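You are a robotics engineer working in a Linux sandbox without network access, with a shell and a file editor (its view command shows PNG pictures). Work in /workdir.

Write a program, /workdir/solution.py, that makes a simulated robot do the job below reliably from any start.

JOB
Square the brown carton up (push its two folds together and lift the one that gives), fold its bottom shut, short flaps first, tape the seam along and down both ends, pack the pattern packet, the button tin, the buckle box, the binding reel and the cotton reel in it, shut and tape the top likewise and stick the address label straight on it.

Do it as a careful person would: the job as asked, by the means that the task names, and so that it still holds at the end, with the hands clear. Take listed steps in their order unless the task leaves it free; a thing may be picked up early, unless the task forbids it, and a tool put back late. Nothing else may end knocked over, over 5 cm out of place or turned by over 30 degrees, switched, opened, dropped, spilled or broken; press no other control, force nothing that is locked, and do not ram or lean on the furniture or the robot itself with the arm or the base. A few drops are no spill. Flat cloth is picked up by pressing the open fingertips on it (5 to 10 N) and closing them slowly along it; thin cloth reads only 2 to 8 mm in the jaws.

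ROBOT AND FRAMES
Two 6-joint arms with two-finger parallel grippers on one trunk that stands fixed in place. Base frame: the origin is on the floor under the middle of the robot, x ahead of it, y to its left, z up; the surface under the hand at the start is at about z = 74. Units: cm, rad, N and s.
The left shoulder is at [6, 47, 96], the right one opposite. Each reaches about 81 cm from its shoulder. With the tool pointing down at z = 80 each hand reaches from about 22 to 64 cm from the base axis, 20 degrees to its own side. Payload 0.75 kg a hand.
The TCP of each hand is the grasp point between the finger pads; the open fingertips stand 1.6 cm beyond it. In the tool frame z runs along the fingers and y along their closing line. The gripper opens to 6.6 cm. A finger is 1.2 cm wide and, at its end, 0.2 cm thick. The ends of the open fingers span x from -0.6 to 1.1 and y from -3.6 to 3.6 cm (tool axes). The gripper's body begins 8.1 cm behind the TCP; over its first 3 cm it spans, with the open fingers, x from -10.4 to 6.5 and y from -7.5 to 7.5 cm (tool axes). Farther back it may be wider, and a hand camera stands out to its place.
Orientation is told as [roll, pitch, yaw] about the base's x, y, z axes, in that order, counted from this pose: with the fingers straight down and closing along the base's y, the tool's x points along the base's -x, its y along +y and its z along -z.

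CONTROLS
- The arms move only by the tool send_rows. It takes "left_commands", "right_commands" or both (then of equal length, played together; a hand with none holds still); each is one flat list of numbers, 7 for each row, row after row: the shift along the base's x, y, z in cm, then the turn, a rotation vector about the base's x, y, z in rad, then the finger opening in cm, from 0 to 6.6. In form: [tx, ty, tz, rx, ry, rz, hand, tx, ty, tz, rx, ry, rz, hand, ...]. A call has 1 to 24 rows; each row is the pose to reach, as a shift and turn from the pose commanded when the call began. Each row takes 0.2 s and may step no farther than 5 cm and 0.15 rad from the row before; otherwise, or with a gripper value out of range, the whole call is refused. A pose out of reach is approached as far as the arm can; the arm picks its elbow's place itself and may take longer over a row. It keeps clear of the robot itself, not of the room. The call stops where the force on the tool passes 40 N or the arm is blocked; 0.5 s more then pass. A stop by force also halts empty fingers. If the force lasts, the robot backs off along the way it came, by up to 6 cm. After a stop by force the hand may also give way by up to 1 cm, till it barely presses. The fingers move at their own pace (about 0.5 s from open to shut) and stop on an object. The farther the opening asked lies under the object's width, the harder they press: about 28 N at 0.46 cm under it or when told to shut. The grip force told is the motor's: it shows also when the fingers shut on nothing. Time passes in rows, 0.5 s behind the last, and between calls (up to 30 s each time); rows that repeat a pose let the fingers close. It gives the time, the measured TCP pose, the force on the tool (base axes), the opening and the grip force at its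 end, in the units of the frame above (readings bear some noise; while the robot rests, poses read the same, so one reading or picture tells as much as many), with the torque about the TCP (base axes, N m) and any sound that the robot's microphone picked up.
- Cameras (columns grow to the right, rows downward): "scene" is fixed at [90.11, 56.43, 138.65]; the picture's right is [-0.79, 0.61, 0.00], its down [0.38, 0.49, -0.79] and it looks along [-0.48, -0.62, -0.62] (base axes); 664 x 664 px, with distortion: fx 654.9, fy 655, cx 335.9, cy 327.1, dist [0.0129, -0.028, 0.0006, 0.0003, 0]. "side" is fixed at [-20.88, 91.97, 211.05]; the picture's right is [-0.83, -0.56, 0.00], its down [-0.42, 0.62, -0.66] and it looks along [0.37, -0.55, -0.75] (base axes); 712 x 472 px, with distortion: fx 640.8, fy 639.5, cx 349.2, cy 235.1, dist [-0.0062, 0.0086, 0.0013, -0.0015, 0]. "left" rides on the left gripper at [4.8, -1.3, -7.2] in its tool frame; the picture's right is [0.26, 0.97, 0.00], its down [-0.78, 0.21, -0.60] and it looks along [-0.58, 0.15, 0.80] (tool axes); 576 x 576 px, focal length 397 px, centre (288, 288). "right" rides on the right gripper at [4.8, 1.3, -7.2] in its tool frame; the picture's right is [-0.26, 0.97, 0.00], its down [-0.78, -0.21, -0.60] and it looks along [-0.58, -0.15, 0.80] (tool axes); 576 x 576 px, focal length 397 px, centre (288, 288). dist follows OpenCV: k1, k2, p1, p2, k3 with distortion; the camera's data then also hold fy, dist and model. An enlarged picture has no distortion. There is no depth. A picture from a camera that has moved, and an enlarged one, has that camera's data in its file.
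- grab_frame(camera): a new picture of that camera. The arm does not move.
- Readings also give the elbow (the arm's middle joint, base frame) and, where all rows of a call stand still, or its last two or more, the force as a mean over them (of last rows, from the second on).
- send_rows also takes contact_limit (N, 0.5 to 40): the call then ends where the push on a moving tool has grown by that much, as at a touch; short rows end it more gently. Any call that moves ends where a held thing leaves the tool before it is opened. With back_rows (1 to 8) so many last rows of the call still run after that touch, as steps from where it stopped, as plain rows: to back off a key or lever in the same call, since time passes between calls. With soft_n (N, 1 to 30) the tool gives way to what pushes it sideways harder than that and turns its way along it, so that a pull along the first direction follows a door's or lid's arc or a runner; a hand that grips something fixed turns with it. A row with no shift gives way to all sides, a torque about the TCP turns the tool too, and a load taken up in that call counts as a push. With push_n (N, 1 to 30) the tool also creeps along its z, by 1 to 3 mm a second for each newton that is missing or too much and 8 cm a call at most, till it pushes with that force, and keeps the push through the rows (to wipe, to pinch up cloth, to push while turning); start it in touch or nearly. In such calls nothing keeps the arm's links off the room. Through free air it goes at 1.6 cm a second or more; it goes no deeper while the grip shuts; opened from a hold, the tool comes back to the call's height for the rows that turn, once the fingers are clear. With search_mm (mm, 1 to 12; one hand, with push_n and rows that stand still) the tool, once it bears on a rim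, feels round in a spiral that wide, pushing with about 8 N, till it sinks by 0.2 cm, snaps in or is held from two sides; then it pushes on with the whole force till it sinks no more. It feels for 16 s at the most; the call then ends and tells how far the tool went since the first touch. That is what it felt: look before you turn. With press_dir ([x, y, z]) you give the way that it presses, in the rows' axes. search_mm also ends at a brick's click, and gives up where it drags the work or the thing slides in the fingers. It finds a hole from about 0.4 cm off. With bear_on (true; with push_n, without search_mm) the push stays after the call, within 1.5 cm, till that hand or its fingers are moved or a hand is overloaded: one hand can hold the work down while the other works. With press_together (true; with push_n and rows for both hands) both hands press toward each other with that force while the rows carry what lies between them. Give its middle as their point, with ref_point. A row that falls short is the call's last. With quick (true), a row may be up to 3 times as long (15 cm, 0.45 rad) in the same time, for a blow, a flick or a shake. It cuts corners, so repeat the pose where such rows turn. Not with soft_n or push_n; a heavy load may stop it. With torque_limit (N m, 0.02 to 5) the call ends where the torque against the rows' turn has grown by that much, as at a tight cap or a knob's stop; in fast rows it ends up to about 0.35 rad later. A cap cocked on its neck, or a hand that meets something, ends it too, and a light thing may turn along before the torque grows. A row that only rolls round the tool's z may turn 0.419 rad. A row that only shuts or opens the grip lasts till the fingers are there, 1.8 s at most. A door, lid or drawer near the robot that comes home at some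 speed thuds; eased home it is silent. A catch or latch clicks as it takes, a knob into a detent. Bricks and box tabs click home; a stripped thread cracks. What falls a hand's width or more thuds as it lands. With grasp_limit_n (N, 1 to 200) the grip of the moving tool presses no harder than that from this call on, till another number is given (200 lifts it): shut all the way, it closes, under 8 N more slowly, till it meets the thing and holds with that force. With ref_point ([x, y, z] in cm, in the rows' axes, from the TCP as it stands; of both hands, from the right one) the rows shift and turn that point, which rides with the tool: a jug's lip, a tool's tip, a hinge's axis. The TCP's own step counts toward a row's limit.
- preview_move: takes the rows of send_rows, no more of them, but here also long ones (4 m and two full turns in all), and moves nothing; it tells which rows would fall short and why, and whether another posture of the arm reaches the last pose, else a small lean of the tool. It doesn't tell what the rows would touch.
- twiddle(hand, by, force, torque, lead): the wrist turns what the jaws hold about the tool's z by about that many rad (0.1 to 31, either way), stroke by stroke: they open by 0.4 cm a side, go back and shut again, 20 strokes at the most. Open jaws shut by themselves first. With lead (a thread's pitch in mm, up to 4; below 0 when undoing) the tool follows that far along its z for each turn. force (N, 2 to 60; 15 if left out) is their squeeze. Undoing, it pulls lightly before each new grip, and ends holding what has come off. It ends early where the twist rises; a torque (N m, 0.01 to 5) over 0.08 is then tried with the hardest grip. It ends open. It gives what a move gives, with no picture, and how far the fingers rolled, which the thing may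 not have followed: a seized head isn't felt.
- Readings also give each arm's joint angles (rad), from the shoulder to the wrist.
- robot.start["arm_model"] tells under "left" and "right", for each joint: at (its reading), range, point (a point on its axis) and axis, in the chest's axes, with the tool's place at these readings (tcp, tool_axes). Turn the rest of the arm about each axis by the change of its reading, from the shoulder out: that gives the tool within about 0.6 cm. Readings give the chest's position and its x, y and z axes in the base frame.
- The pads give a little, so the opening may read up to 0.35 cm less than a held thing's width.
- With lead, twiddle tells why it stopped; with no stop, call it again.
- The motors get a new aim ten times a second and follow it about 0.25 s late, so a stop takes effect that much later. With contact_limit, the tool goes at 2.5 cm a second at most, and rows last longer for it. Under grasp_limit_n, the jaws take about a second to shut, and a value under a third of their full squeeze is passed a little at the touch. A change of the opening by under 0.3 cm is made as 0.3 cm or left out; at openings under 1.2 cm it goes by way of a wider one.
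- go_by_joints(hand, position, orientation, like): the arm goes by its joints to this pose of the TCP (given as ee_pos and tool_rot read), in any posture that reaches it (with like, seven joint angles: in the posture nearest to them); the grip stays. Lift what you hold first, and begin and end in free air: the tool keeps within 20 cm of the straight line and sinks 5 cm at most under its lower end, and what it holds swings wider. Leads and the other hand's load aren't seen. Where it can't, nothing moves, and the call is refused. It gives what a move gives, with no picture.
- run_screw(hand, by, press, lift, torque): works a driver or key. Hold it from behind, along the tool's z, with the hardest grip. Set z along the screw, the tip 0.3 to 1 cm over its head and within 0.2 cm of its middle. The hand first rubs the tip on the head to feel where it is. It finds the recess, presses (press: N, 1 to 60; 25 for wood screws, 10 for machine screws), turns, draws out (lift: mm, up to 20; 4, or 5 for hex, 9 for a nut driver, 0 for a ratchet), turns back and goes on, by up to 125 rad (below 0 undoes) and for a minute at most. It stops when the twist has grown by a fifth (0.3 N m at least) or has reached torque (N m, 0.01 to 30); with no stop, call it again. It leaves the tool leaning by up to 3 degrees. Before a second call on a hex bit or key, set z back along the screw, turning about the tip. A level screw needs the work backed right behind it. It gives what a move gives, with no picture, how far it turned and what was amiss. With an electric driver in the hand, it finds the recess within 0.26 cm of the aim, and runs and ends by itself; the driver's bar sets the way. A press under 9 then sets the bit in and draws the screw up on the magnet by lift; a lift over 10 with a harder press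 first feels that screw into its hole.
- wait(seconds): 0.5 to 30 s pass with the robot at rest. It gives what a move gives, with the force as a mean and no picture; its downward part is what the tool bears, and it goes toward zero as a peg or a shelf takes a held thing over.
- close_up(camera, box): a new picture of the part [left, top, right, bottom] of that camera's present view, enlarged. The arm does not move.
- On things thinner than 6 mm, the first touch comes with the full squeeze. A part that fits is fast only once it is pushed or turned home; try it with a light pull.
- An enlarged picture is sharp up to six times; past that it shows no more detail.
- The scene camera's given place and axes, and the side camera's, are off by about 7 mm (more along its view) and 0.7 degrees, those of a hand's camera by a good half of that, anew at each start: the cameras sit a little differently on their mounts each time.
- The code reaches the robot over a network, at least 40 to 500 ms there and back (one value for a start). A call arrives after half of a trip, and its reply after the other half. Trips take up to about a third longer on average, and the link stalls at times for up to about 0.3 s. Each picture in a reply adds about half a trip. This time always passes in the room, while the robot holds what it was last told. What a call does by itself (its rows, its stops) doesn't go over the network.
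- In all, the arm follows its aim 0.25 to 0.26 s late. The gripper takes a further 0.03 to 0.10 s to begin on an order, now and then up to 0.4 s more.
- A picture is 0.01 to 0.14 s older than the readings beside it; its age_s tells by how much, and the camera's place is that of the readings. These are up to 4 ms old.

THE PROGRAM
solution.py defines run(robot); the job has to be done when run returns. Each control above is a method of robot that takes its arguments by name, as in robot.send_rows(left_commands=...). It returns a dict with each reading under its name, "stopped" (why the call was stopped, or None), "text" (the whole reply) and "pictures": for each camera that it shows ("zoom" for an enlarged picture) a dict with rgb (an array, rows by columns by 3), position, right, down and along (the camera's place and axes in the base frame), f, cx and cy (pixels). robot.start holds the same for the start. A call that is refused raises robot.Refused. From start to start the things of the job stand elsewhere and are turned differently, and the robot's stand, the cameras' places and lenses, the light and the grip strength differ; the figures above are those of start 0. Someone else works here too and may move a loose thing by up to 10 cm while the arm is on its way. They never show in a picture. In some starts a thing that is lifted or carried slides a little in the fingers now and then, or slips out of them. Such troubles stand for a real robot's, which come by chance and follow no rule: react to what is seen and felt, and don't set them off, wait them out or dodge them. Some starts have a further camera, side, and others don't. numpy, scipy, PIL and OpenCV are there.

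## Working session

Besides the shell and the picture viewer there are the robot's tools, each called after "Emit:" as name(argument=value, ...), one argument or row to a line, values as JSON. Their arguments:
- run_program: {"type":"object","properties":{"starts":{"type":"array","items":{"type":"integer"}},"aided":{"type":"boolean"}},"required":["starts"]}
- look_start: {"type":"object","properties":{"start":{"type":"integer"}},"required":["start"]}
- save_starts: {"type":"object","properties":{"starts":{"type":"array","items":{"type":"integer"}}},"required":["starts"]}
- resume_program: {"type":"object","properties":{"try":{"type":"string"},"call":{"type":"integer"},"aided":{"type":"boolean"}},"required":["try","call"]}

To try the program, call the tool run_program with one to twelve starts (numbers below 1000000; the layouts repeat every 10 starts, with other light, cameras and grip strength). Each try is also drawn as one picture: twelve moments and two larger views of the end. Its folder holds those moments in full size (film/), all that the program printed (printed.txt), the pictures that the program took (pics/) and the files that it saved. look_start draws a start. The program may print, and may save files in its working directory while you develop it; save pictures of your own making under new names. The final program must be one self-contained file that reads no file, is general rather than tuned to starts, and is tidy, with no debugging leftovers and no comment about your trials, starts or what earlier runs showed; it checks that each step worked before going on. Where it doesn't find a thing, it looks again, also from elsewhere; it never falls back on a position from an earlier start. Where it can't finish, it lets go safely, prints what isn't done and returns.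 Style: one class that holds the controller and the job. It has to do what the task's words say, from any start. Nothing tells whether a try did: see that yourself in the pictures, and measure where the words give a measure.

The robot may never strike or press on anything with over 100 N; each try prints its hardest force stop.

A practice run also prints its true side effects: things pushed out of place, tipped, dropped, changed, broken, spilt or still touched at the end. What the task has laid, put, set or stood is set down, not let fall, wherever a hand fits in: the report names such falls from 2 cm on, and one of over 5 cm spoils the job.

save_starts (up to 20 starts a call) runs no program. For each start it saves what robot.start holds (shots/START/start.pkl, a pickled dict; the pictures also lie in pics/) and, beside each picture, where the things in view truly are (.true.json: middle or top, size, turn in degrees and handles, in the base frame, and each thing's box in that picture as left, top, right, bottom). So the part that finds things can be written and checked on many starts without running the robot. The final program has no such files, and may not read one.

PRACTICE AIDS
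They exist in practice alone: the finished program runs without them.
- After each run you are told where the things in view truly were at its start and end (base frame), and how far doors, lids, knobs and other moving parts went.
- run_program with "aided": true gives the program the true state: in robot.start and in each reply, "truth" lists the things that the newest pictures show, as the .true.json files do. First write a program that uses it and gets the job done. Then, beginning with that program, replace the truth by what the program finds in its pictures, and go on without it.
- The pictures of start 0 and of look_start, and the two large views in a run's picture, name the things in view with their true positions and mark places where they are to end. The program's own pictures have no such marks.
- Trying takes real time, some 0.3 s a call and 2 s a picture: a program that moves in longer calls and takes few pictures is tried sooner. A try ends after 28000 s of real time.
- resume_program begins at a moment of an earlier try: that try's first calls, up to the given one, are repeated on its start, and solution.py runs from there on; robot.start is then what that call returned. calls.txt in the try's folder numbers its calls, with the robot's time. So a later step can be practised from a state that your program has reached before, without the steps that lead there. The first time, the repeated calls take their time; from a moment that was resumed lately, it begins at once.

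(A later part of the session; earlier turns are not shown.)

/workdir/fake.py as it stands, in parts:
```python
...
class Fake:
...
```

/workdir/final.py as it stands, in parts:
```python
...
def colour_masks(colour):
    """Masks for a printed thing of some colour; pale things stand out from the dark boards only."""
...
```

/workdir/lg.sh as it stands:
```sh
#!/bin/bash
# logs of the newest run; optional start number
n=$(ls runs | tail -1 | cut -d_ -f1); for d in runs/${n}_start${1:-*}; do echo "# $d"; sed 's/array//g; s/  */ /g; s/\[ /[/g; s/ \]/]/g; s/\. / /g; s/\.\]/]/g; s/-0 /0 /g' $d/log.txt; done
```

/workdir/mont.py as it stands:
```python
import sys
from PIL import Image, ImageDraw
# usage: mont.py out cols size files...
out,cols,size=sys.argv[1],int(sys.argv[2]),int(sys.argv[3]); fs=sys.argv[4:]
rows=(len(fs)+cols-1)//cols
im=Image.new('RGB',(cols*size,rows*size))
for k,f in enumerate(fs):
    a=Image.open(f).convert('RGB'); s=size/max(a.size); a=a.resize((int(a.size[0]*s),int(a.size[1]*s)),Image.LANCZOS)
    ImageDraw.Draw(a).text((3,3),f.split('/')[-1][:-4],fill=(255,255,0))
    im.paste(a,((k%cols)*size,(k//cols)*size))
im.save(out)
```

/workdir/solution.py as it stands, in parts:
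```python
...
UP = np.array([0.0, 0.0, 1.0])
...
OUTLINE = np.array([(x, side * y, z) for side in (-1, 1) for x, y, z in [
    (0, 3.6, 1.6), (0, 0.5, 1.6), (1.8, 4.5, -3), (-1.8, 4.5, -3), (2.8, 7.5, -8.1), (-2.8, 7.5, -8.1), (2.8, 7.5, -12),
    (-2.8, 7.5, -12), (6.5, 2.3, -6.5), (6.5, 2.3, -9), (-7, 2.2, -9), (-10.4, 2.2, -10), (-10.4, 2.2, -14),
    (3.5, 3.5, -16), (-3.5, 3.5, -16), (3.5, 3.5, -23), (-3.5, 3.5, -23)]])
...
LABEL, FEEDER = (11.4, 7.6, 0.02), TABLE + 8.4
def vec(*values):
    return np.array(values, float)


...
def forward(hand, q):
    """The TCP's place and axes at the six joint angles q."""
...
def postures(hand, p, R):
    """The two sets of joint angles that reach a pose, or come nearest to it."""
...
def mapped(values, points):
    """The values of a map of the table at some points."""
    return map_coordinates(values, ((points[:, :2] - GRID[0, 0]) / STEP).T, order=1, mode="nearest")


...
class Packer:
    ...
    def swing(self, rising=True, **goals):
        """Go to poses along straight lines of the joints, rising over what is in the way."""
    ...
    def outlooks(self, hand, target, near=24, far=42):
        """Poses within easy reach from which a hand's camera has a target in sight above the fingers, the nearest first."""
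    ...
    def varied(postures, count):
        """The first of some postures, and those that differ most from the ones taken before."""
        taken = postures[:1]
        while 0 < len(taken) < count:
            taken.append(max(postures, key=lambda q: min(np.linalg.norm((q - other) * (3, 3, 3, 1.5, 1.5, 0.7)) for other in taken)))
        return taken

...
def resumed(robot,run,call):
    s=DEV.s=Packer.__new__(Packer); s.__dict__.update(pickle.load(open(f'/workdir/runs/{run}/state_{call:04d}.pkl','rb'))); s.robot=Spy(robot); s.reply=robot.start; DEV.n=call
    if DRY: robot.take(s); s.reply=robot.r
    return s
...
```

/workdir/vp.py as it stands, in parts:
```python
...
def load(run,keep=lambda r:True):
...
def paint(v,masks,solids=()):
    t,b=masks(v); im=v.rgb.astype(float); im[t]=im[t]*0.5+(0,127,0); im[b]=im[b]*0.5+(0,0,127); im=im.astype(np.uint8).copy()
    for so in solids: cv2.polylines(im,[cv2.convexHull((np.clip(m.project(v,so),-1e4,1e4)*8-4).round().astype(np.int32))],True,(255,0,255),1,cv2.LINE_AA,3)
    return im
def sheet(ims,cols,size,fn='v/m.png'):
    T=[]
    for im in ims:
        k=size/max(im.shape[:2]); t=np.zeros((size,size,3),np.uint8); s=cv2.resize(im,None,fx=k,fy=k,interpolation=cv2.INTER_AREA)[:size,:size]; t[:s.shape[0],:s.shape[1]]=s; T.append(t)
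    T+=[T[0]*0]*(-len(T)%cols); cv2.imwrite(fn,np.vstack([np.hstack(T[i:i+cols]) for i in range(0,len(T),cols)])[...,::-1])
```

View /workdir/v/m.png

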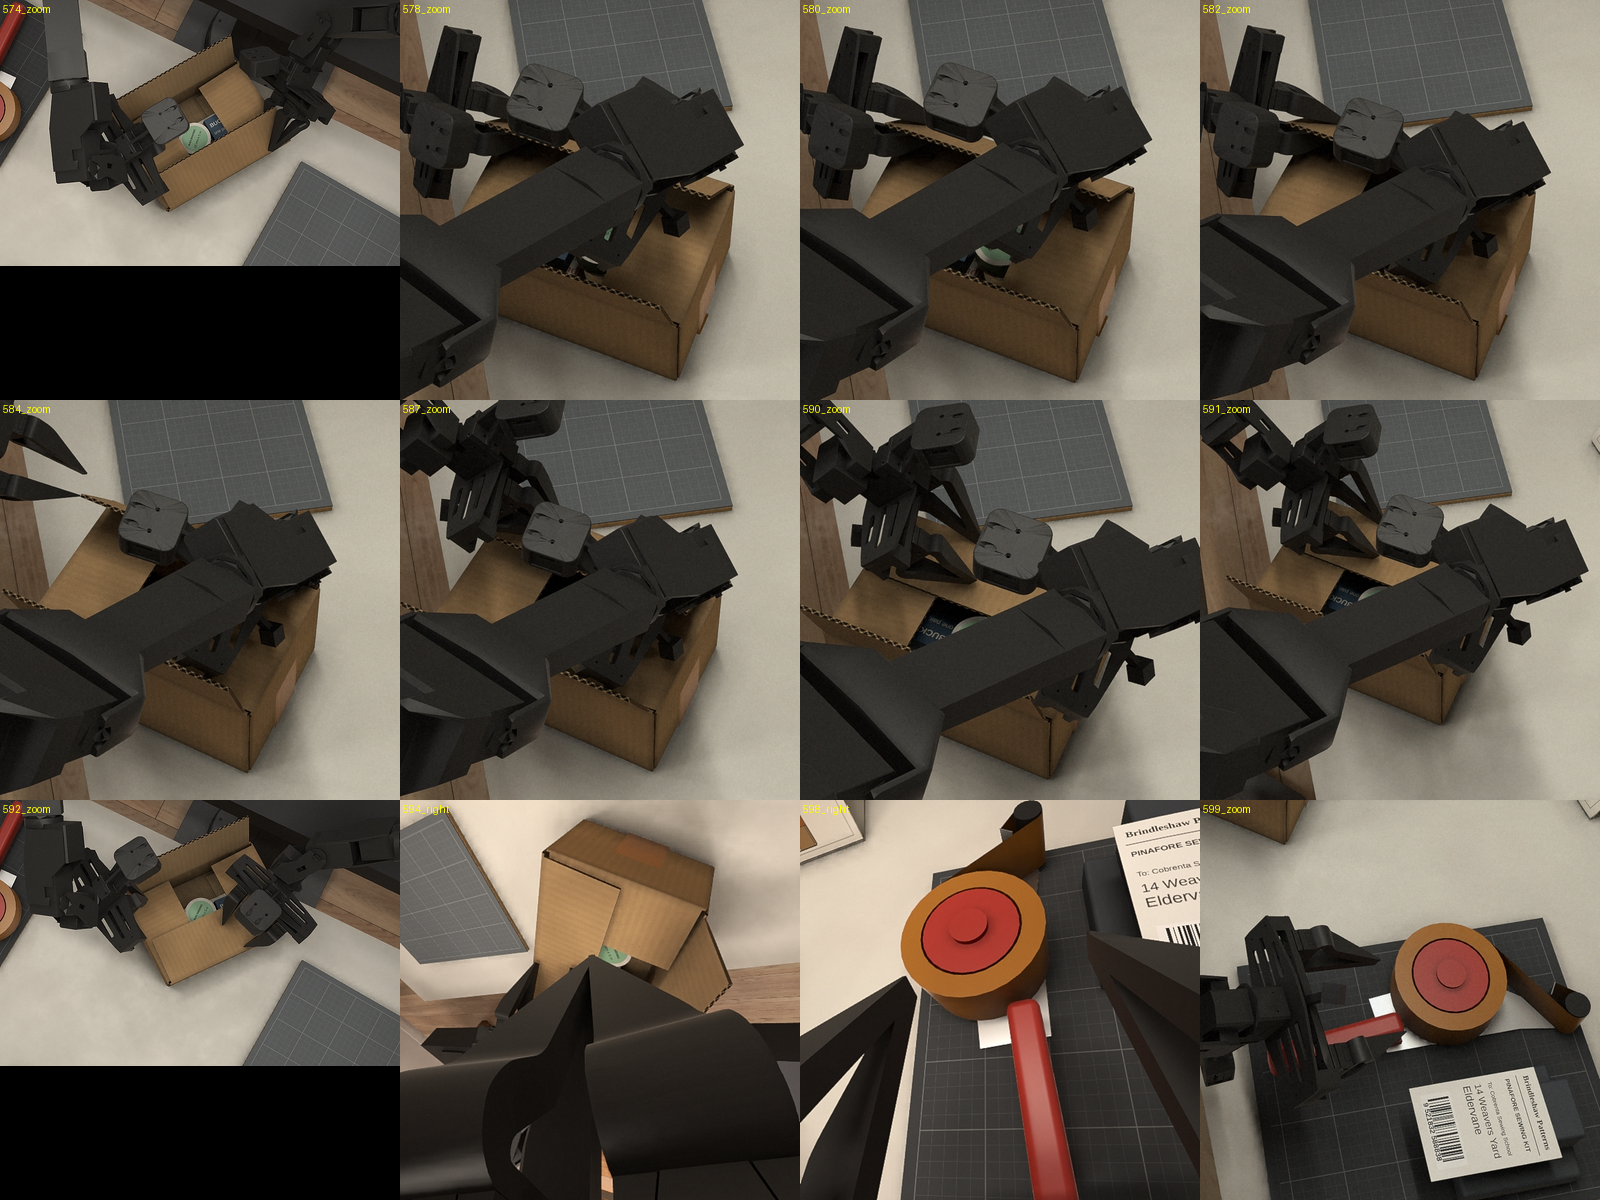

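```bash
cd /workdir; cat drymore.py; cat > t58.py <<'E'
import pickle,glob,json,numpy as np,solution as m
from solution import vec,heading,UP,turn,block
for S in range(10):
    T={}
    for f in glob.glob(f'shots/{S}/pics/*.true.json'):
        for t in json.load(open(f))['things']: T[t['name']]=t
    st=pickle.load(open(sorted(glob.glob(f'runs/067_start12{S}/state_*'))[1],'rb')); free=st['free']
    xs=np.arange(28,52,2.); edge=[next((y for y in np.arange(0,40,.5) if m.mapped(free,np.array([[x,y]]))[0]<0.25),99) for x in xs]
    redge=[next((y for y in np.arange(0,-40,-.5) if m.mapped(free,np.array([[x,y]]))[0]<0.25),-99) for x in xs]
    print(S,'left edge',vec(*edge),'right',vec(*redge)[[0,3,6,9]]); print('   ',*[(n[:6],vec(*T[n]['centre'][:2]),T[n]['yaw']) for n in m.GOODS])
E
python3 t58.py
```

```text
import numpy as np
def install(m,f,T,gun,O,R):
    P=m.Packer
    def find(s,sought,*a,**k):
        n=sought.name
        if n=='flat carton': return O['find'](s,sought,*a,**k)
        return gun if 'gun' in n else m.vec(*T[n]['centre'][:2],T[n]['yaw']+90*('label' in n))
    def match(views,masks,shape,guesses,spread,margins):
        return m._match(views,masks,shape,guesses,spread,margins) if masks is m.card_masks else (m.vec(*guesses[0]),0,100)
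    def grip(s,hand,gap,**k):
        r=O['grip'](s,hand,gap,**k)
        import sys; fr=sys._getframe(1)
        if gap==0: f.held[hand]=2.2 if fr.f_code.co_name=='take_gun' else fr.f_locals['good'].size[1] if 'good' in fr.f_locals else 0; s.reply[hand+'_finger_gap']=f.held[hand]
        return r
    f.held={}; P.find=find; m.match=match; P.grip=grip
    if not R: P.shows_tape=lambda s:True; m.stripe=lambda *a:(0,0); m.sampled=lambda v,im,p:np.zeros(p.shape[:2])
    if not R: P.view=lambda s,*a,**k: m.SimpleNamespace(light=np.ones((9,9)),red=np.ones((9,9)),yellow=np.ones((9,9)),f=400,origin=np.ones(3)*200); P.fixed=[]
0 left edge [99.  99.  37.5 37.5 12.  12.  12.  11.5 11.5 11.5 11.5 11. ] right [-99. -32. -32. -33.]
    ('patter', array([46.2, 17.1]), -180.0) ('button', array([51.3, 26. ]), 176.0) ('buckle', array([42.3, 26.6]), 168.0) ('bindin', array([51.9, 34.6]), 176.0) ('cotton', array([42.9, 35.2]), 176.0)
1 left edge [99.  99.  34.  31.5 29.5 27.5 25.5 23.  20.5 19.  20.  22. ] right [-99. -30. -30. -30.]
    ('patter', array([43.7, 30. ]), 135.0) ('button', array([53.6, 32.7]), 131.0) ('buckle', array([47.7, 39.5]), 123.0) ('bindin', array([60.1, 38.3]), 131.0) ('cotton', array([54.2, 45.1]), 131.0)
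2 left edge [99.  99.  99.  99.  99.  99.  99.  99.  37.  34.  30.5 30.5] right [-99.  -18.5 -19.  -19.5]
    ('patter', array([55.6, 39.4]), -146.0) ('button', array([54.8, 49.6]), -150.0) ('buckle', array([47.1, 45. ]), -158.0) ('bindin', array([50.5, 57. ]), -150.0) ('cotton', array([42.7, 52.4]), -150.0)
3 left edge [99.  99.  99.  99.  99.  99.  99.  38.  36.5 34.5 32.  29.5] right [-99.  -25.5 -26.  -26. ]
    ('patter', array([67.8, 29.9]), -129.0) ('button', array([64.1, 39.5]), -133.0) ('buckle', array([58. , 32.9]), -141.0) ('bindin', array([57.8, 45.4]), -133.0) ('cotton', array([51.7, 38.8]), -133.0)
4 left edge [99.  99.  33.5 32.5 32.  31.5 31.  30.  29.5 28.5 28.  27. ] right [-99.  -26.  -26.5 -27. ]
    ('patter', array([40.3, 42.8]), 75.0) ('button', array([47.6, 35.6]), 71.0) ('buckle', array([50.5, 44.1]), 63.0) ('bindin', array([55.7, 32.8]), 71.0) ('cotton', array([58.6, 41.3]), 71.0)
5 left edge [99.  99.  99.  99.  99.  99.  33.  33.  33.  33.5 33.5 33.5] right [-99.  -19.5 -19.5 -19.5]
    ('patter', array([43.7, 44.4]), 98.0) ('button', array([53.2, 40.4]), 94.0) ('buckle', array([52.6, 49.4]), 86.0) ('bindin', array([61.7, 41. ]), 94.0) ('cotton', array([61.2, 50. ]), 94.0)
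6 left edge [99.  99.  26.5 24.  24.  24.  24.  24.  24.  24.5 24.5 24.5] right [-99. -35. -21. -21.]
    ('patter', array([59.3, 35.2]), -84.0) ('button', array([50. , 39.4]), -88.0) ('buckle', array([50.3, 30.4]), -96.0) ('bindin', array([41.4, 39.1]), -88.0) ('cotton', array([41.7, 30.1]), -88.0)
7 left edge [99.  99.  99.  99.  99.  99.  24.5 24.  23.5 23.  23.  22.5] right [-99. -28. -28. -28.]
    ('patter', array([54.8, 49.2]), -7.0) ('button', array([48.7, 41. ]), -11.0) ('buckle', array([57.6, 39.4]), -19.0) ('bindin', array([47.2, 32.6]), -11.0) ('cotton', array([56. , 30.9]), -11.0)
8 left edge [99.  99.  34.5 33.5 33.  32.5 31.5 31.  30.  29.5 29.  28.5] right [-99.  -19.5 -19.5 -19.5]
    ('patter', array([55.4, 38.2]), -105.0) ('button', array([48.2, 45.4]), -109.0) ('buckle', array([45.3, 36.9]), -117.0) ('bindin', array([40. , 48.2]), -109.0) ('cotton', array([37.1, 39.7]), -109.0)
9 left edge [99.  99.  99.  99.  27.5 25.5 23.5 21.  19.  17.5 15.5 15. ] right [-99. -35. -35. -35.]
    ('patter', array([45.8, 26. ]), 138.0) ('button', array([55.5, 29.1]), 134.0) ('buckle', array([49.3, 35.6]), 126.0) ('bindin', array([61.7, 35.1]), 134.0) ('cotton', array([55.5, 41.6]), 134.0)
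```

```bash
cd /workdir; ./lg.sh 173 | tail -8 | cut -c1-420; tail -5 runs/070_start173/calls.txt | cut -c1-400; grep -h go_by runs/070_start17[1-9]/calls.txt | cut -c1-330 | head -20; ./lg.sh 178 | tail -8 | cut -c1-250
```

```text
#203 roller [8.2 0 10.5] miss [0 0 0] F [0 2 -7] snap TRUE[10.8 0.7 10.1] swing[0.2 -1 -4.3] lean21 cant0,2
#211 fit [54.4 -0.5 -0.2] v3 0.05 L49 gun err[-0.1 -0.1 0.2] tilt 7/7 yaw 9.0
#215 gun down le[-0.3 -0.2 0.1]F[3 0 0] re[0.4 0 0.4]F[-5 -1 16] th=87 B[f90 r90] C[38.6 -5.9 86.6] y152
#221 fit [38.6 -6.1 151.8 92.8 90 90 98.7 90] v2 0.01 L78 
#221 tape heard True
#229 tape [([2.4, 2.1]), ([9.3, 9.4, 9.5, 9.4, 9.7, 9.3, 9.5, 9.3, 9.3, 9.1, 8.7, 8.4, 8.6, 8.1, 7.9, 8.8, 7.8], dtype=float32), ([9.7, 8.3])]
== #229 turn the carton over t381 real1072
TROUBLE turn the carton over Refused('it found no way there; nothing moved') ['turn_over:1431', 'rewind:665', 'call:1669', 'call:67', '_answer:53']
226 370.9 s send_rows
227 375.8 s send_rows
228 376.0 s grab_frame
229 380.9 s send_rows
230 385.0 s send_rows
236 403.9 s go_by_joints
251 433.9 s go_by_joints
501 828.6 s go_by_joints
521 859.5 s go_by_joints
231 361.8 s go_by_joints
246 389.8 s go_by_joints
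494 735.7 s go_by_joints
515 762.7 s go_by_joints
232 379.4 s go_by_joints
247 407.9 s go_by_joints
321 503.7 s go_by_joints
519 786.9 s go_by_joints
540 814.7 s go_by_joints
236 375.5 s go_by_joints
251 403.1 s go_by_joints
525 799.5 s go_by_joints
546 827.1 s go_by_joints
232 448.6 s go_by_joints
247 482.3 s go_by_joints
236 384.6 s go_by_joints
#115 90 le[-0.5 -0.6 -0]F[3 -3 4] re[0.8 -0.4 -0.3]F[-2 -6 0] th=92 B[l92 r68] C[41.6 4.5 86.6] y99
#117 over le[0 -0.9 0.8]F[4 -10 14] re[0.8 -0.4 -0.2]F[-1 -6 1] th=93 B[l127 r68] C[41.5 4.6 86.6] y99
#119 let le[0 -0.1 -0.2]F[0 -1 -5] re[0.4 -0.2 -0.1]F[-2 -6 2] th=87 B[l74 r68] T[f2] C[41.3 4.2 86.7] y101
#122 fit [41.5 4 100.7 93 -0.5 66.2 -0.7 65.5] v2 0.00 L80 err[0.3 -0.3 -0.1 0.5 0.3] th=87 B[l74 r68] T[f2] C[41.2 4.3 86.7] y100
#127 fit [38.3 -5.7 146.9 92.5 -1.5 63 -0.6 67.8] v2 0.01 L77 err[0.1 -0.3 0 0 -0.5] th=87 B[l71 r68] T[f2] C[38.2 -5.4 86.6] y147
#132 49 le[-0.4 -0.3 0.2]F[-2 7 8] re[0.1 -0.2 -0.4]F[1 1 4] th=87 B[b42 l98 r109] C[37.6 -6.3 87.2] y148 TILT4
#135 fit [37.8 -6.6 147.4 95.2 45.3 95.7 -5.9 89.4] v2 0.12 L30 err[0.1 -0.3 -0.4 -0.8 2.6] th=87 B[b42 l98 r98] C[37.7 -6.3 87] y148 TILT4
TROUBLE fold the bottom shut RuntimeError('the carton is not as it should be') ['fold_bottom:1183', 'fold_long:1132', 'sight:852', 'locate:847']
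```

```bash
cd /workdir; ./lg.sh 176 | tail -32 | cut -c1-200; ./lg.sh 177 | sed -n '/stick the label/,$p' | cut -c1-220; ./lg.sh 180 | sed -n '/pack the goods/,/shut the top/p' | cut -c1-180
```

```text
#323 fit [49.3 40 0 75.1] v1 0.00 L13 button tin err[-0.7 0.6 1.4] yaw -88.0
#326 button tin gap 5.21 32.8 le[0.1 0 0.2]F[0 0 4] th=87 B[f90 l90] T[f-16] C[39.7 -1.3 79.2] y87
#332 put gap 5.21 le[0 -0.2 0.5]F[-2 2 7] th=87 B[f90 b90 l90 r90] T[f-16 b-19] C[39.7 -1.2 79.2] y87
#337 fit [39.3 -0.7 87.4 88.1 -16.7 -0.2 -17.4 -0.1] v2 0.05 L43 
#339 search buckle box [49.5 31 90] 0.68
#341 fit [49.7 30.7 84.5 74.6] v1 0.06 L22 buckle box err[-0.6 0.3 -0.3] yaw -96.0
#342 fingers free [3.1 4.2]
#346 fit [49.8 30.8 84.6 74.7] v1 0.01 L25 buckle box err[-0.5 0.4 -0.2] yaw -96.0
#349 buckle box gap 3.89 33.3 le[0.1 -0.1 -0.1]F[2 0 3] th=87 B[f90 b90 l90] T[f-16] C[39.7 -1.3 79.2] y87
#354 put gap 3.89 le[-0.1 -0.1 0.1]F[1 0 5] th=87 B[f90 b90 l90 r90] T[f-16] C[39.7 -1.3 79.2] y87
#359 fit [39.3 -0.7 87.5 88.1 -16.9 -0.1 -17.3 -0.2] v2 0.04 L41 
#361 search binding reel [40.5 39.5 0] 1.00
#363 fit [40.5 39.7 0 75.4] v1 0.00 L12 binding reel err[-0.9 0.6 1.6] yaw -88.0
#364 fingers free [4.8 4.2]
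#368 fit [40.6 39.6 0 75.1] v1 0.00 L12 binding reel err[-0.8 0.5 1.3] yaw -88.0
#371 binding reel gap 5.04 32.7 le[0 0 -0.2]F[0 0 4] th=87 B[f90 b90 l90] C[39.7 -1.3 79.2] y87
#377 put gap 5.04 le[-0.3 -0.3 0.2]F[-2 2 5] th=87 B[f90 b90 l90 r90] T[f-16 b-19] C[39.7 -1.2 79.2] y87
#382 fit [39.3 -0.7 87.5 88.1 -16.7 -0.2 -17.3 -0.1] v2 0.05 L39 
#384 search cotton reel [30 38 0] 0.50
#386 fit [34 39.3 0 75] v1 0.14 L3 cotton reel err[-7.7 9.2 0.1] yaw -88.0
#389 search cotton reel [30 37.5 0] 0.52
#391 fit [34.3 39.6 0 75] v1 0.10 L3 cotton reel err[-7.4 9.5 0.1] yaw -88.0
#394 search cotton reel [30 38 0] 0.52
#396 fit [34.2 39.5 0 75] v1 0.11 L3 cotton reel err[-7.5 9.4 0.1] yaw -88.0
#399 search cotton reel [30 37.5 0] 0.51
#401 fit [34.4 39.3 0 75] v1 0.04 L2 cotton reel err[-7.3 9.2 0.1] yaw -88.0
#404 search cotton reel [30 37.5 0] 0.50
#406 fit [34.6 39.5 0 75] v1 0.06 L3 cotton reel err[-7.1 9.4 0.1] yaw -88.0
#409 search cotton reel [30 38 0] 0.53
#411 fit [34.3 39.6 0 74.9] v1 0.09 L4 cotton reel err[-7.4 9.5 0] yaw -88.0
#414 search cotton reel [30 37.5 0] 0.52
TROUBLE pack the goods RuntimeError('the cotton reel cannot be made out from close by') ['pack:1540', 'put_in:1506', 'close_in:788']
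== #497 stick the label on t760 real1990
#499 search address label [50.5 -51 -40] 0.05
#501 search address label [46 -48.5 0] 0.18
 !! #503 find:769 stopped in row 1 (right hand): the force on the tool passed its limit at 40 N (the reading
#504 search address label [46 -48.5 0] 0.32
#512 fit [46.6 -48.2 -0.6 82.5] v3 0.03 L34 address label err[-0.2 -0.1 0.1] yaw -90.0
#516 shut re[-0.1 0 0.4]F[-8 2 10] th=89 B[b90] T[b90] C[40.3 -5.7 79.2] y150
 MOVED #517 address label [47 -48.1 83.2] [46.7 -48 84.7] near6
 MOVED #518 address label [46.7 -48 84.7] [46.2 -48.1 92.2] near6
#519 lifted white 0.00
#521 fit [40.1 -5.6 149.3 88.9 94 91.5 99.6 90] v2 0.01 L62 err[-0.2 0.1 0 -0.6 0.1] th=89 T[b90 r90] C[40.3 -5.7 79.2] y150
 MOVED #522 address label [46.1 -48.1 92] [37.7 -8 91.1] near6
 MOVED #523 address label [37.7 -8 91.1] [38.6 -8.2 85.4] near6
#524 laid re[-0.1 0.1 0.1]F[0 2 3] th=89 B[f90 b90 l90] T[f90 b90 l90 r90] C[40.3 -5.8 79.2] y150
 MOVED #525 pattern packet [38.5 -4.4 75.7] [34.9 -2.7 75.7] near13
 MOVED #525 button tin [41.6 -6.4 77.9] [37.8 -5 77.9] near13
 MOVED #525 buckle box [36 -3.3 77.8] [32.4 -1.3 77.8] near11
 MOVED #525 binding reel [41 -5.8 80.2] [37.3 -4.4 80.2] near11
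 MOVED #525 cotton reel [46.4 -9.1 77.2] [42.3 -8.1 77.2] near17
 MOVED #525 address label [38.6 -8.2 85.4] [34.6 -6.5 85.5] near6
 MOVED #526 address label [34.6 -6.5 85.5] [34.5 -6.4 84.5] near13
#531 fit [36.4 -4 144.2 89.3 93.9 92.7 95.5 90] v2 0.06 L42 
#541 dabbed le[-0.2 -0.2 -0.6]F[1 -2 -4] th=89 B[f90 b90 l90] T[f90 b90 l90 r90] C[37 -5.3 79.2] y144
#546 fit [35 -7.5 -36.1 84.6] v3 0.00 L61 address label err[0.1 0 0.1] yaw -126.0
== #546 end t846 real2179
== #249 pack the goods t401 real1080
#255 spread le[0 0.3 -0.2]F[6 -6 1] re[0.2 0 -0.3]F[9 6 2] th=87 B[l90] T[f-17 b-19] C[38.9 -0.2 79.2] y88
#258 fit [39.2 -0.5 87.6 87.3 -15.8 2.2 -17.9 0.7] v2 0.00 L57 
#260 search pattern packet [46.5 16.5 0] 0.91
#262 fit [46.6 16.9 -0.8 74.9] v1 0.00 L27 pattern packet err[0.5 -0.2 -0] yaw -180.0
#263 fingers free [3.8 4.5]
 !! #266 put_in:1514 stopped in row 1 (left hand): the force on the tool passed its limit at 56 N (the readings
#267 fit [46.7 16.9 -0.5 74.6] v1 0.00 L18 pattern packet err[0.6 -0.2 -0.3] yaw -180.0
 !! #268 put_in:1515 stopped in row 8 (left hand): the force on the tool passed its limit at 40 N (the readings
#269 pattern packet gap 6.52 0.2 le[0 0 0]F[2 0 2] th=87 B[f90 b90 l90] T[f-16 l2] C[39.6 -0.6 79.5] y86
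#270 put gap 6.52 le[0 0 0]F[2 0 2] th=87 B[f90 b90 l90] T[f-16 l2] C[39.6 -0.6 79.5] y86
#276 fit [39.8 -0.9 86 87.3 -15.5 2.1 -17.7 0.8] v2 0.00 L58 
#278 search pattern packet [46.5 16.5 0] 0.91
#281 fit [46.4 16.7 -0.6 74.9] v1 0.00 L34 pattern packet err[0.3 -0.4 -0] yaw -180.0
#282 fingers free [3.7 4.2]
 !! #285 put_in:1514 stopped in row 1 (left hand): the force on the tool passed its limit at 61 N (the readings
#286 fit [46.3 16.7 -0.7 74.7] v1 0.00 L23 pattern packet err[0.2 -0.4 -0.2] yaw -180.0
 !! #287 put_in:1515 stopped in row 7 (left hand): the force on the tool passed its limit at 40 N (the readings
#288 pattern packet gap 6.54 0.1 le[0 0 0]F[3 -1 3] th=87 B[f90 b90 l90] T[f-16 l5] C[40.1 -1.3 79.3] y85
#289 put gap 6.54 le[0 0 0]F[3 -1 3] th=87 B[f90 b90 l90] T[f-16 l5] C[40.1 -1.3 79.3] y85
#296 fit [40.2 -2 84.2 87.5 -15.4 1.9 -17.6 0.8] v2 0.00 L59 
#298 search pattern packet [46.5 16.5 0] 0.92
#301 fit [46.3 16.7 -0.7 74.8] v1 0.00 L34 pattern packet err[0.2 -0.4 -0.1] yaw -180.0
#302 fingers free [3.8 4.2]
 !! #305 put_in:1514 stopped in row 1 (left hand): the force on the tool passed its limit at 57 N (the readings
#306 fit [46.4 16.6 -0.7 74.7] v1 0.00 L22 pattern packet err[0.3 -0.5 -0.2] yaw -180.0
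 MOVED #307 brown carton [48.3 -1.7 80.4] [48.1 -2.4 79.2] near21
#309 pattern packet gap 5.44 32.9 le[-0.4 0.1 -0.4]F[-8 6 2] th=87 B[f90 b90 l90] T[f-16 l16] C[40.3 -2 79.2] y85
#316 put gap 5.44 le[0.2 -0.2 0.9]F[-2 5 9] th=87 B[f90 b90 l90 r90] T[b-19] C[40.3 -2 79.2] y85
#321 fit [40.1 -2.4 83.6 87.4 -15.9 9.5 -17.6 1.2] v2 0.01 L69 
#323 search button tin [51.5 25.5 0] 1.00
#325 fit [51.7 25.7 0 75.1] v1 0.00 L13 button tin err[0.4 -0.3 1.4] yaw 176.0
#326 fingers free [3.7 1.9]
#330 fit [51.8 25.7 0 75.1] v1 0.00 L13 button tin err[0.5 -0.3 1.3] yaw 176.0
#333 button tin gap 5.21 33.6 le[0 0 -0.1]F[-4 1 4] th=87 B[f90 b90 l90] T[f-16 l16] C[40 -2 79.2] y84
#339 put gap 5.21 le[-0.2 -0.2 0.2]F[0 -2 2] th=87 B[f90 b90 l90 r90] T[b-19] C[40.1 -2 79.2] y84
#344 fit [40 -2.5 83.7 87.4 -16.2 9.5 -17 1.9] v2 0.02 L68 
#346 search buckle box [43 26 170] 0.80
#348 fit [42.8 26.4 167.4 74.9] v1 0.06 L23 buckle box err[0.5 -0.2 -0] yaw 168.0
#349 fingers free [9.3 2.8]
#353 fit [42.8 26.5 167.5 74.8] v1 0.01 L25 buckle box err[0.5 -0.1 -0.1] yaw 168.0
#356 buckle box gap 3.89 32.5 le[0.3 0.2 0]F[2 0 5] th=87 B[f90 b90 l90] T[f-16 l16] C[40 -2 79.2] y84
 MOVED #359 button tin [39.7 -3.7 77.6] [39.8 -3.3 78.9] near7
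 MOVED #360 button tin [39.8 -3.3 78.9] [39.7 -3.1 77.7] near7
 MOVED #361 button tin [39.7 -3.1 77.7] [39.1 -5.3 76.9] near8
#362 put gap 3.89 le[-0.3 -0.3 0.1]F[-1 -1 14] th=87 B[f90 b90 l90 r90] T[b-19 l64] C[40.1 0.1 79.2] y84
#367 fit [40.1 -0.3 82.8 87.4 -15.6 10.6 -17.4 -0.4] v2 0.02 L57 
#369 search binding reel [52 34 0] 1.00
#371 fit [52.4 34.3 0 75.2] v1 0.00 L12 binding reel err[0.5 -0.3 1.4] yaw 176.0
#372 fingers free [4.3 1.8]
#376 fit [52.4 34.3 0 75.1] v1 0.00 L12 binding reel err[0.5 -0.3 1.3] yaw 176.0
#379 binding reel gap 5.05 32.8 le[-0.3 0.1 -0.4]F[-5 0 1] th=87 B[f90 l90] T[l35] C[40.1 0.1 79.2] y84
#385 put gap 5.05 le[-0.1 -0.1 -0.1]F[-2 3 2] th=87 B[f90 b90 l90 r90] T[f-16 b-19] C[39.9 0 79.2] y84
#390 fit [40.1 -0.3 82.8 87.4 -15.7 11.6 -17.4 -0.1] v2 0.02 L60 
#392 search cotton reel [43.5 35 0] 0.49
#394 fit [43.2 34.4 0 75.1] v1 0.04 L10 cotton reel err[0.3 -0.8 0.2] yaw 176.0
#395 fingers free [0.6 1]
#399 fit [43.8 34.5 0 75.3] v1 0.05 L7 cotton reel err[0.9 -0.7 0.4] yaw 176.0
#402 cotton reel gap 3.41 32.3 le[0.2 -0.1 -0.1]F[3 0 3] th=87 B[f90 b90 l90] T[l35] C[40.1 0.1 79.2] y84
#408 put gap 3.4 le[-0.6 -1.4 2.2]F[-5 2 16] th=87 B[f90 b90 r90] T[f-16 b-19] C[39.9 0 79.2] y84
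 MOVED #409 button tin [39.1 -4.7 76.8] [39.2 -3.7 77] near22
#416 fit [40.1 -0.3 82.8 87.4 -15.5 9.6 -17.6 -0.1] v2 0.02 L61 
#418 search cotton reel [43.5 38 0] 0.29
#420 search cotton reel [43.5 37.5 0] 0.59
#422 fit [43 37.3 0 74.9] v1 0.04 L7 cotton reel err[0.4 -1 -0] yaw 175.0
#423 fingers free [0.9 0.9]
#427 fit [43.4 37.7 0 75.2] v1 0.02 L6 cotton reel err[0.8 -0.6 0.3] yaw 175.0
#430 cotton reel gap 3.38 33.3 le[0 -0.1 -0.2]F[-1 0 3] th=87 B[f90 l90] T[l35] C[40.1 0.1 79.2] y84
#436 put gap 3.38 le[-0.1 -1.2 2.2]F[-3 3 8] th=87 B[f90 b90 r90] T[f-16 b-19] C[39.9 0 79.2] y84
#444 fit [40.1 -0.3 82.8 87.4 -15.7 10 -17.5 -0.1] v2 0.02 L57 
#446 search cotton reel [43.5 38 0] 0.16
#448 search cotton reel [44 38 0] 0.62
#450 fit [43.1 37.8 0 74.9] v1 0.04 L8 cotton reel err[0.4 -0.8 0] yaw 174.0
#451 fingers free [1 0.7]
#455 fit [43.7 37.7 0 75.2] v1 0.08 L6 cotton reel err[1 -0.9 0.3] yaw 174.0
#458 cotton reel gap 3.4 33.1 le[0 -0.1 -0.2]F[1 0 4] th=87 B[f90 l90] T[l35] C[40.1 0.1 79.2] y84
#464 put gap 3.38 le[-0.2 -0.1 0]F[0 -1 3] th=87 B[f90 b90 r90] T[f-16 b-19] C[39.9 0 79.2] y84
== #467 shut the top t689 real1694
```

```bash
cd /workdir; d=runs/070_start176/pics; ls $d/*.png | tail -6; python3 mont.py v/m.png 2 700 $(ls $d/*.png | tail -3) runs/070_start176/fit_0411.jpg; cat vp.py
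```

```text
runs/070_start176/pics/455_left.png
runs/070_start176/pics/457_zoom.png
runs/070_start176/pics/458_zoom.png
runs/070_start176/pics/460_left.png
runs/070_start176/pics/462_zoom.png
runs/070_start176/pics/463_zoom.png
import solution as m, numpy as np, pickle, cv2, glob, json
from types import SimpleNamespace as N
from PIL import Image
np.set_printoptions(precision=1,suppress=True,linewidth=200)
def load(run,keep=lambda r:True):
    d=f'runs/{run}'; f=open(d+'/views.pkl','rb'); out=[]
    while True:
        try: r=pickle.load(f)
        except EOFError: return out
        if not keep(r): continue
        V=[]
        for v in r['views']:
            v=N(**v); v.rgb=cv2.imdecode(v.rgb,1)
            cam=getattr(v,'camera',None) or min((c for c in('scene','side') if c in r['white']),key=lambda c:np.linalg.norm(v.origin-json.load(open(f'{d}/pics/000_{c}.json'))['position'])) if not hasattr(v,'joints') else getattr(v,'camera',None)
            w=r['white'][cam] if hasattr(v,'camera') else m.tones(np.array(Image.open(f'{d}/pics/000_{cam}.png').convert('RGB')))[3] if cam else None
            v.light,v.red,v.yellow,_=m.tones(v.rgb,w); h=np.unpackbits(v.hidden)[:v.light.size].reshape(v.light.shape)>0
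            v.light[h]=v.red[h]=v.yellow[h]=np.nan; V.append(v)
        r['views']=V; r['run']=run; out.append(r)
def paint(v,masks,solids=()):
    t,b=masks(v); im=v.rgb.astype(float); im[t]=im[t]*0.5+(0,127,0); im[b]=im[b]*0.5+(0,0,127); im=im.astype(np.uint8).copy()
    for so in solids: cv2.polylines(im,[cv2.convexHull((np.clip(m.project(v,so),-1e4,1e4)*8-4).round().astype(np.int32))],True,(255,0,255),1,cv2.LINE_AA,3)
    return im
def sheet(ims,cols,size,fn='v/m.png'):
    T=[]
    for im in ims:
        k=size/max(im.shape[:2]); t=np.zeros((size,size,3),np.uint8); s=cv2.resize(im,None,fx=k,fy=k,interpolation=cv2.INTER_AREA)[:size,:size]; t[:s.shape[0],:s.shape[1]]=s; T.append(t)
    T+=[T[0]*0]*(-len(T)%cols); cv2.imwrite(fn,np.vstack([np.hstack(T[i:i+cols]) for i in range(0,len(T),cols)])[...,::-1])
```

View /workdir/v/m.png

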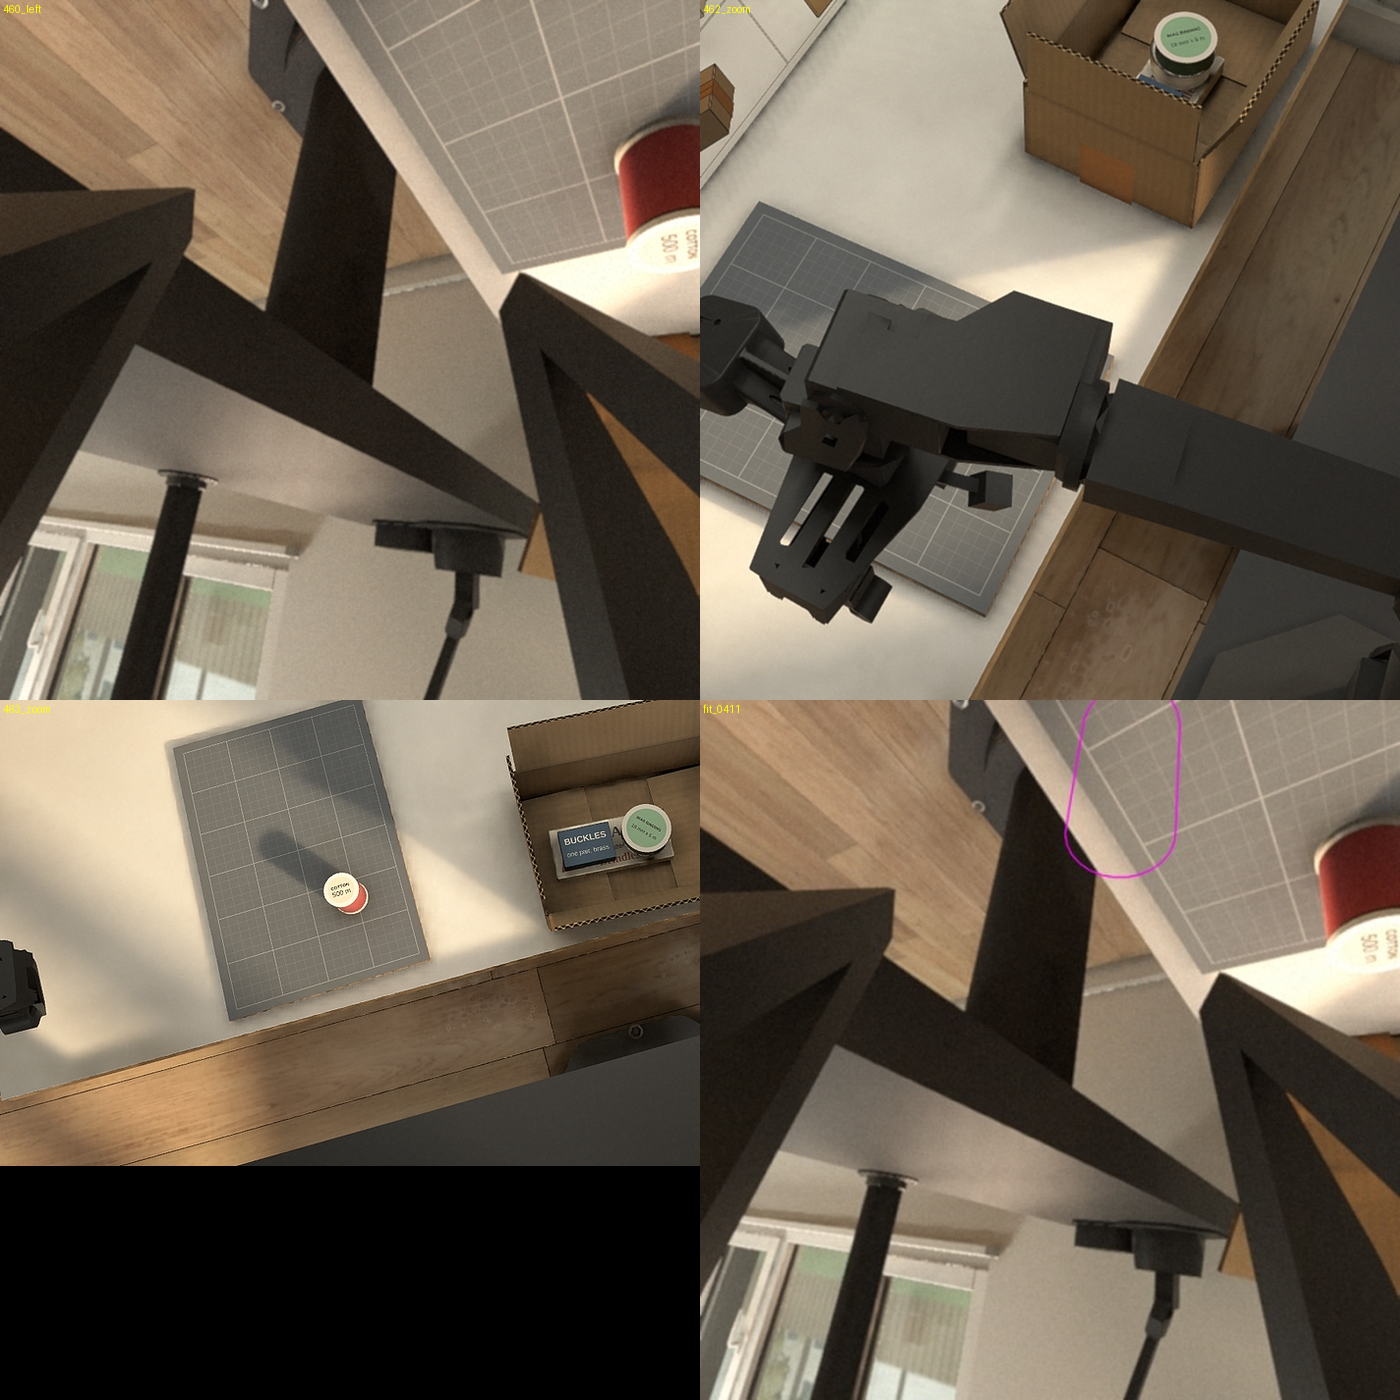

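```bash
cd /workdir; cat > t59.py <<'E'
from vp import *
R=load('070_start176',lambda r:r['tag']=='shape' and r['n']>250 and len(r['x'])==4)
print([(r['n'],r['x']) for r in R])
ims=[paint(r['views'][0],m.colour_masks('pale')) for r in (R[0],R[1],R[-1])]+[r['views'][0].rgb for r in (R[0],R[1],R[-1])]
sheet(ims,3,500)
v=R[-1]['views'][0]
for name,(r,c) in dict(board=(60,400),red=(150,550),top=(205,550),table=(250,550)).items(): print(name,v.light[r,c],v.red[r,c],v.yellow[r,c])
E
python3 t59.py
```

```text
[(263, array([58.7, 35.6, 96.5, 74.7])), (268, array([57.1, 34.2, 97.9, 75. ])), (279, array([57.3, 31.1, 98. , 74.9])), (284, array([57.4, 30.8, 97.9, 74.8])), (296, array([56.7, 31.1, 98. , 75.1])), (300, array([56.9, 30.2, 97.6, 74.8])), (318, array([49.4, 39.9,  0. , 75. ])), (323, array([49.3, 40. ,  0. , 75.1])), (341, array([49.7, 30.7, 84.5, 74.6])), (346, array([49.8, 30.8, 84.6, 74.7])), (363, array([40.5, 39.7,  0. , 75.4])), (368, array([40.6, 39.6,  0. , 75.1])), (386, array([34. , 39.3,  0. , 75. ])), (391, array([34.3, 39.6,  0. , 75. ])), (396, array([34.2, 39.5,  0. , 75. ])), (401, array([34.4, 39.3,  0. , 75. ])), (406, array([34.6, 39.5,  0. , 75. ])), (411, array([34.3, 39.6,  0. , 74.9]))]
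board 0.6717669 -0.018580139 -0.025479011
red 0.23048714 0.90565825 0.10510127
top 1.1287317 -0.04492069 -0.018684357
table 0.95926887 -0.0058957934 -0.035151288
```

View /workdir/v/m.png

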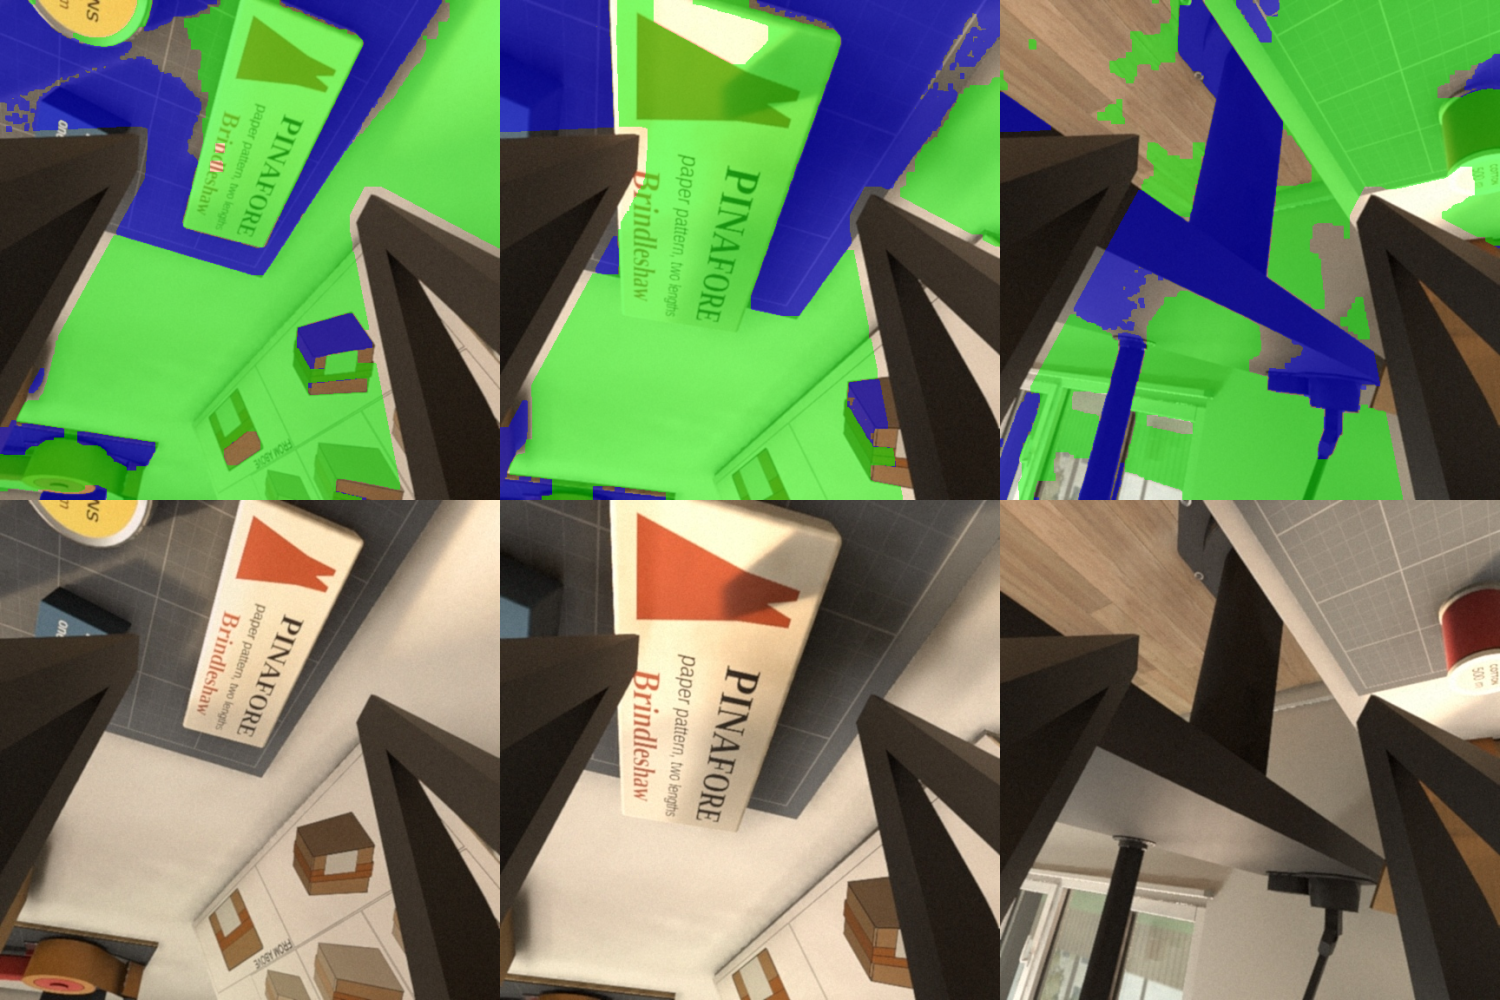

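```bash
cd /workdir; cat > t60.py <<'E'
import pickle,solution as m,fake,numpy as np
from solution import *
m.DRY=True
f=fake.Fake(7,m,True); s=m.resumed(f,'070_start177',497); f.held={}
around=vec(*s.gun[:2],FEEDER); print(s.gun,s.planned['right'],s.blocks)
for q in s.varied(s.outlooks('right',around,30,45),5)[:2]:
    print('goal',q,forward('right',q)[0]); f.trace=[]; s.swing(right=forward('right',q))
    for tr in f.trace:
        for p,R,g in tr['right']:
            qq=postures('right',p,R)[0]; print('  ',p,np.round(qq,2).tolist(),'low',(p+OUTLINE@R.T)[:,2].min().round(1))
        print()
E
python3 t60.py; grep -n "" runs/070_start177/calls.txt | sed -n '540,556p'; ls runs/070_start177/pics | grep png | tail -22 | tr '\n' ' '
```

```text
[ 44.5 -35.3   9.4] [-0.2 -0.3  1.8 -0.   1.6 -0.2] {'stand': (array([0., 0., 0.]), array([1., 0., 0.]), 18, 70, 84), 'far side': (array([82.,  0.,  0.]), array([1., 0., 0.]), 18, 35, 101), 'carton': (array([40.2, -5.6, 84.3]), array([-0.9,  0.5,  0. ]), np.float64(11.150018402637654), np.float64(7.5), np.float64(84.3))}
goal [ 0.4 -0.3  1.8 -0.1  1.6 -0.1] [ 31.4 -37.2 110.1]
540:540 839.5 s send_rows
541:541 839.6 s close_up
542:542 841.9 s send_rows
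543:543 842.0 s grab_frame
544:544 846.0 s send_rows
545:545 846.1 s close_up
546:546 846.4 s close_up
539_zoom.png 540_zoom.png 542_left.png 545_right.png 547_zoom.png 548_zoom.png 551_right.png 554_right.png 560_right.png 561_zoom.png 562_zoom.png 566_zoom.png 569_right.png 570_zoom.png 571_zoom.png 574_zoom.png 581_zoom.png 582_zoom.png 592_zoom.png 594_left.png 596_zoom.png 597_zoom.png Traceback (most recent call last):
  File "/workdir/t60.py", line 7, in <module>
    print('goal',q,forward('right',q)[0]); f.trace=[]; s.swing(right=forward('right',q))
                                                       ~~~~~~~^^^^^^^^^^^^^^^^^^^^^^^^^^
  File "/workdir/solution.py", line 656, in swing
    return self.drive({h: [(vec(*(np.interp(f * rows[-1], rows, joint) for joint in path.T)), gap, np.zeros(6))
           ~~~~~~~~~~^^^^^^^^^^^^^^^^^^^^^^^^^^^^^^^^^^^^^^^^^^^^^^^^^^^^^^^^^^^^^^^^^^^^^^^^^^^^^^^^^^^^^^^^^^
                           for f in np.arange(1, count + 1) / count] for h, (path, rows, gap) in plans.items()}, 4.9)
                           ^^^^^^^^^^^^^^^^^^^^^^^^^^^^^^^^^^^^^^^^^^^^^^^^^^^^^^^^^^^^^^^^^^^^^^^^^^^^^^^^^^^^^^^^^^
  File "/workdir/solution.py", line 601, in drive
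    return self.send(rows, **options)
           ~~~~~~~~~^^^^^^^^^^^^^^^^^
  File "/workdir/solution.py", line 576, in send
    self.reply = self.robot.send_rows(**commands, **options)
                 ~~~~~~~~~~~~~~~~~~~~^^^^^^^^^^^^^^^^^^^^^^^
  File "/workdir/solution.py", line 1669, in call
    DEV.n+=1; r=getattr(s.robot,name)(**k)
                ~~~~~~~~~~~~~~~~~~~~~^^^^^
  File "/workdir/fake.py", line 31, in send_rows
    if d<s.near: bad+=f' HANDS {d:.1f} apart'
         ^^^^^^
AttributeError: 'Fake' object has no attribute 'near'
```

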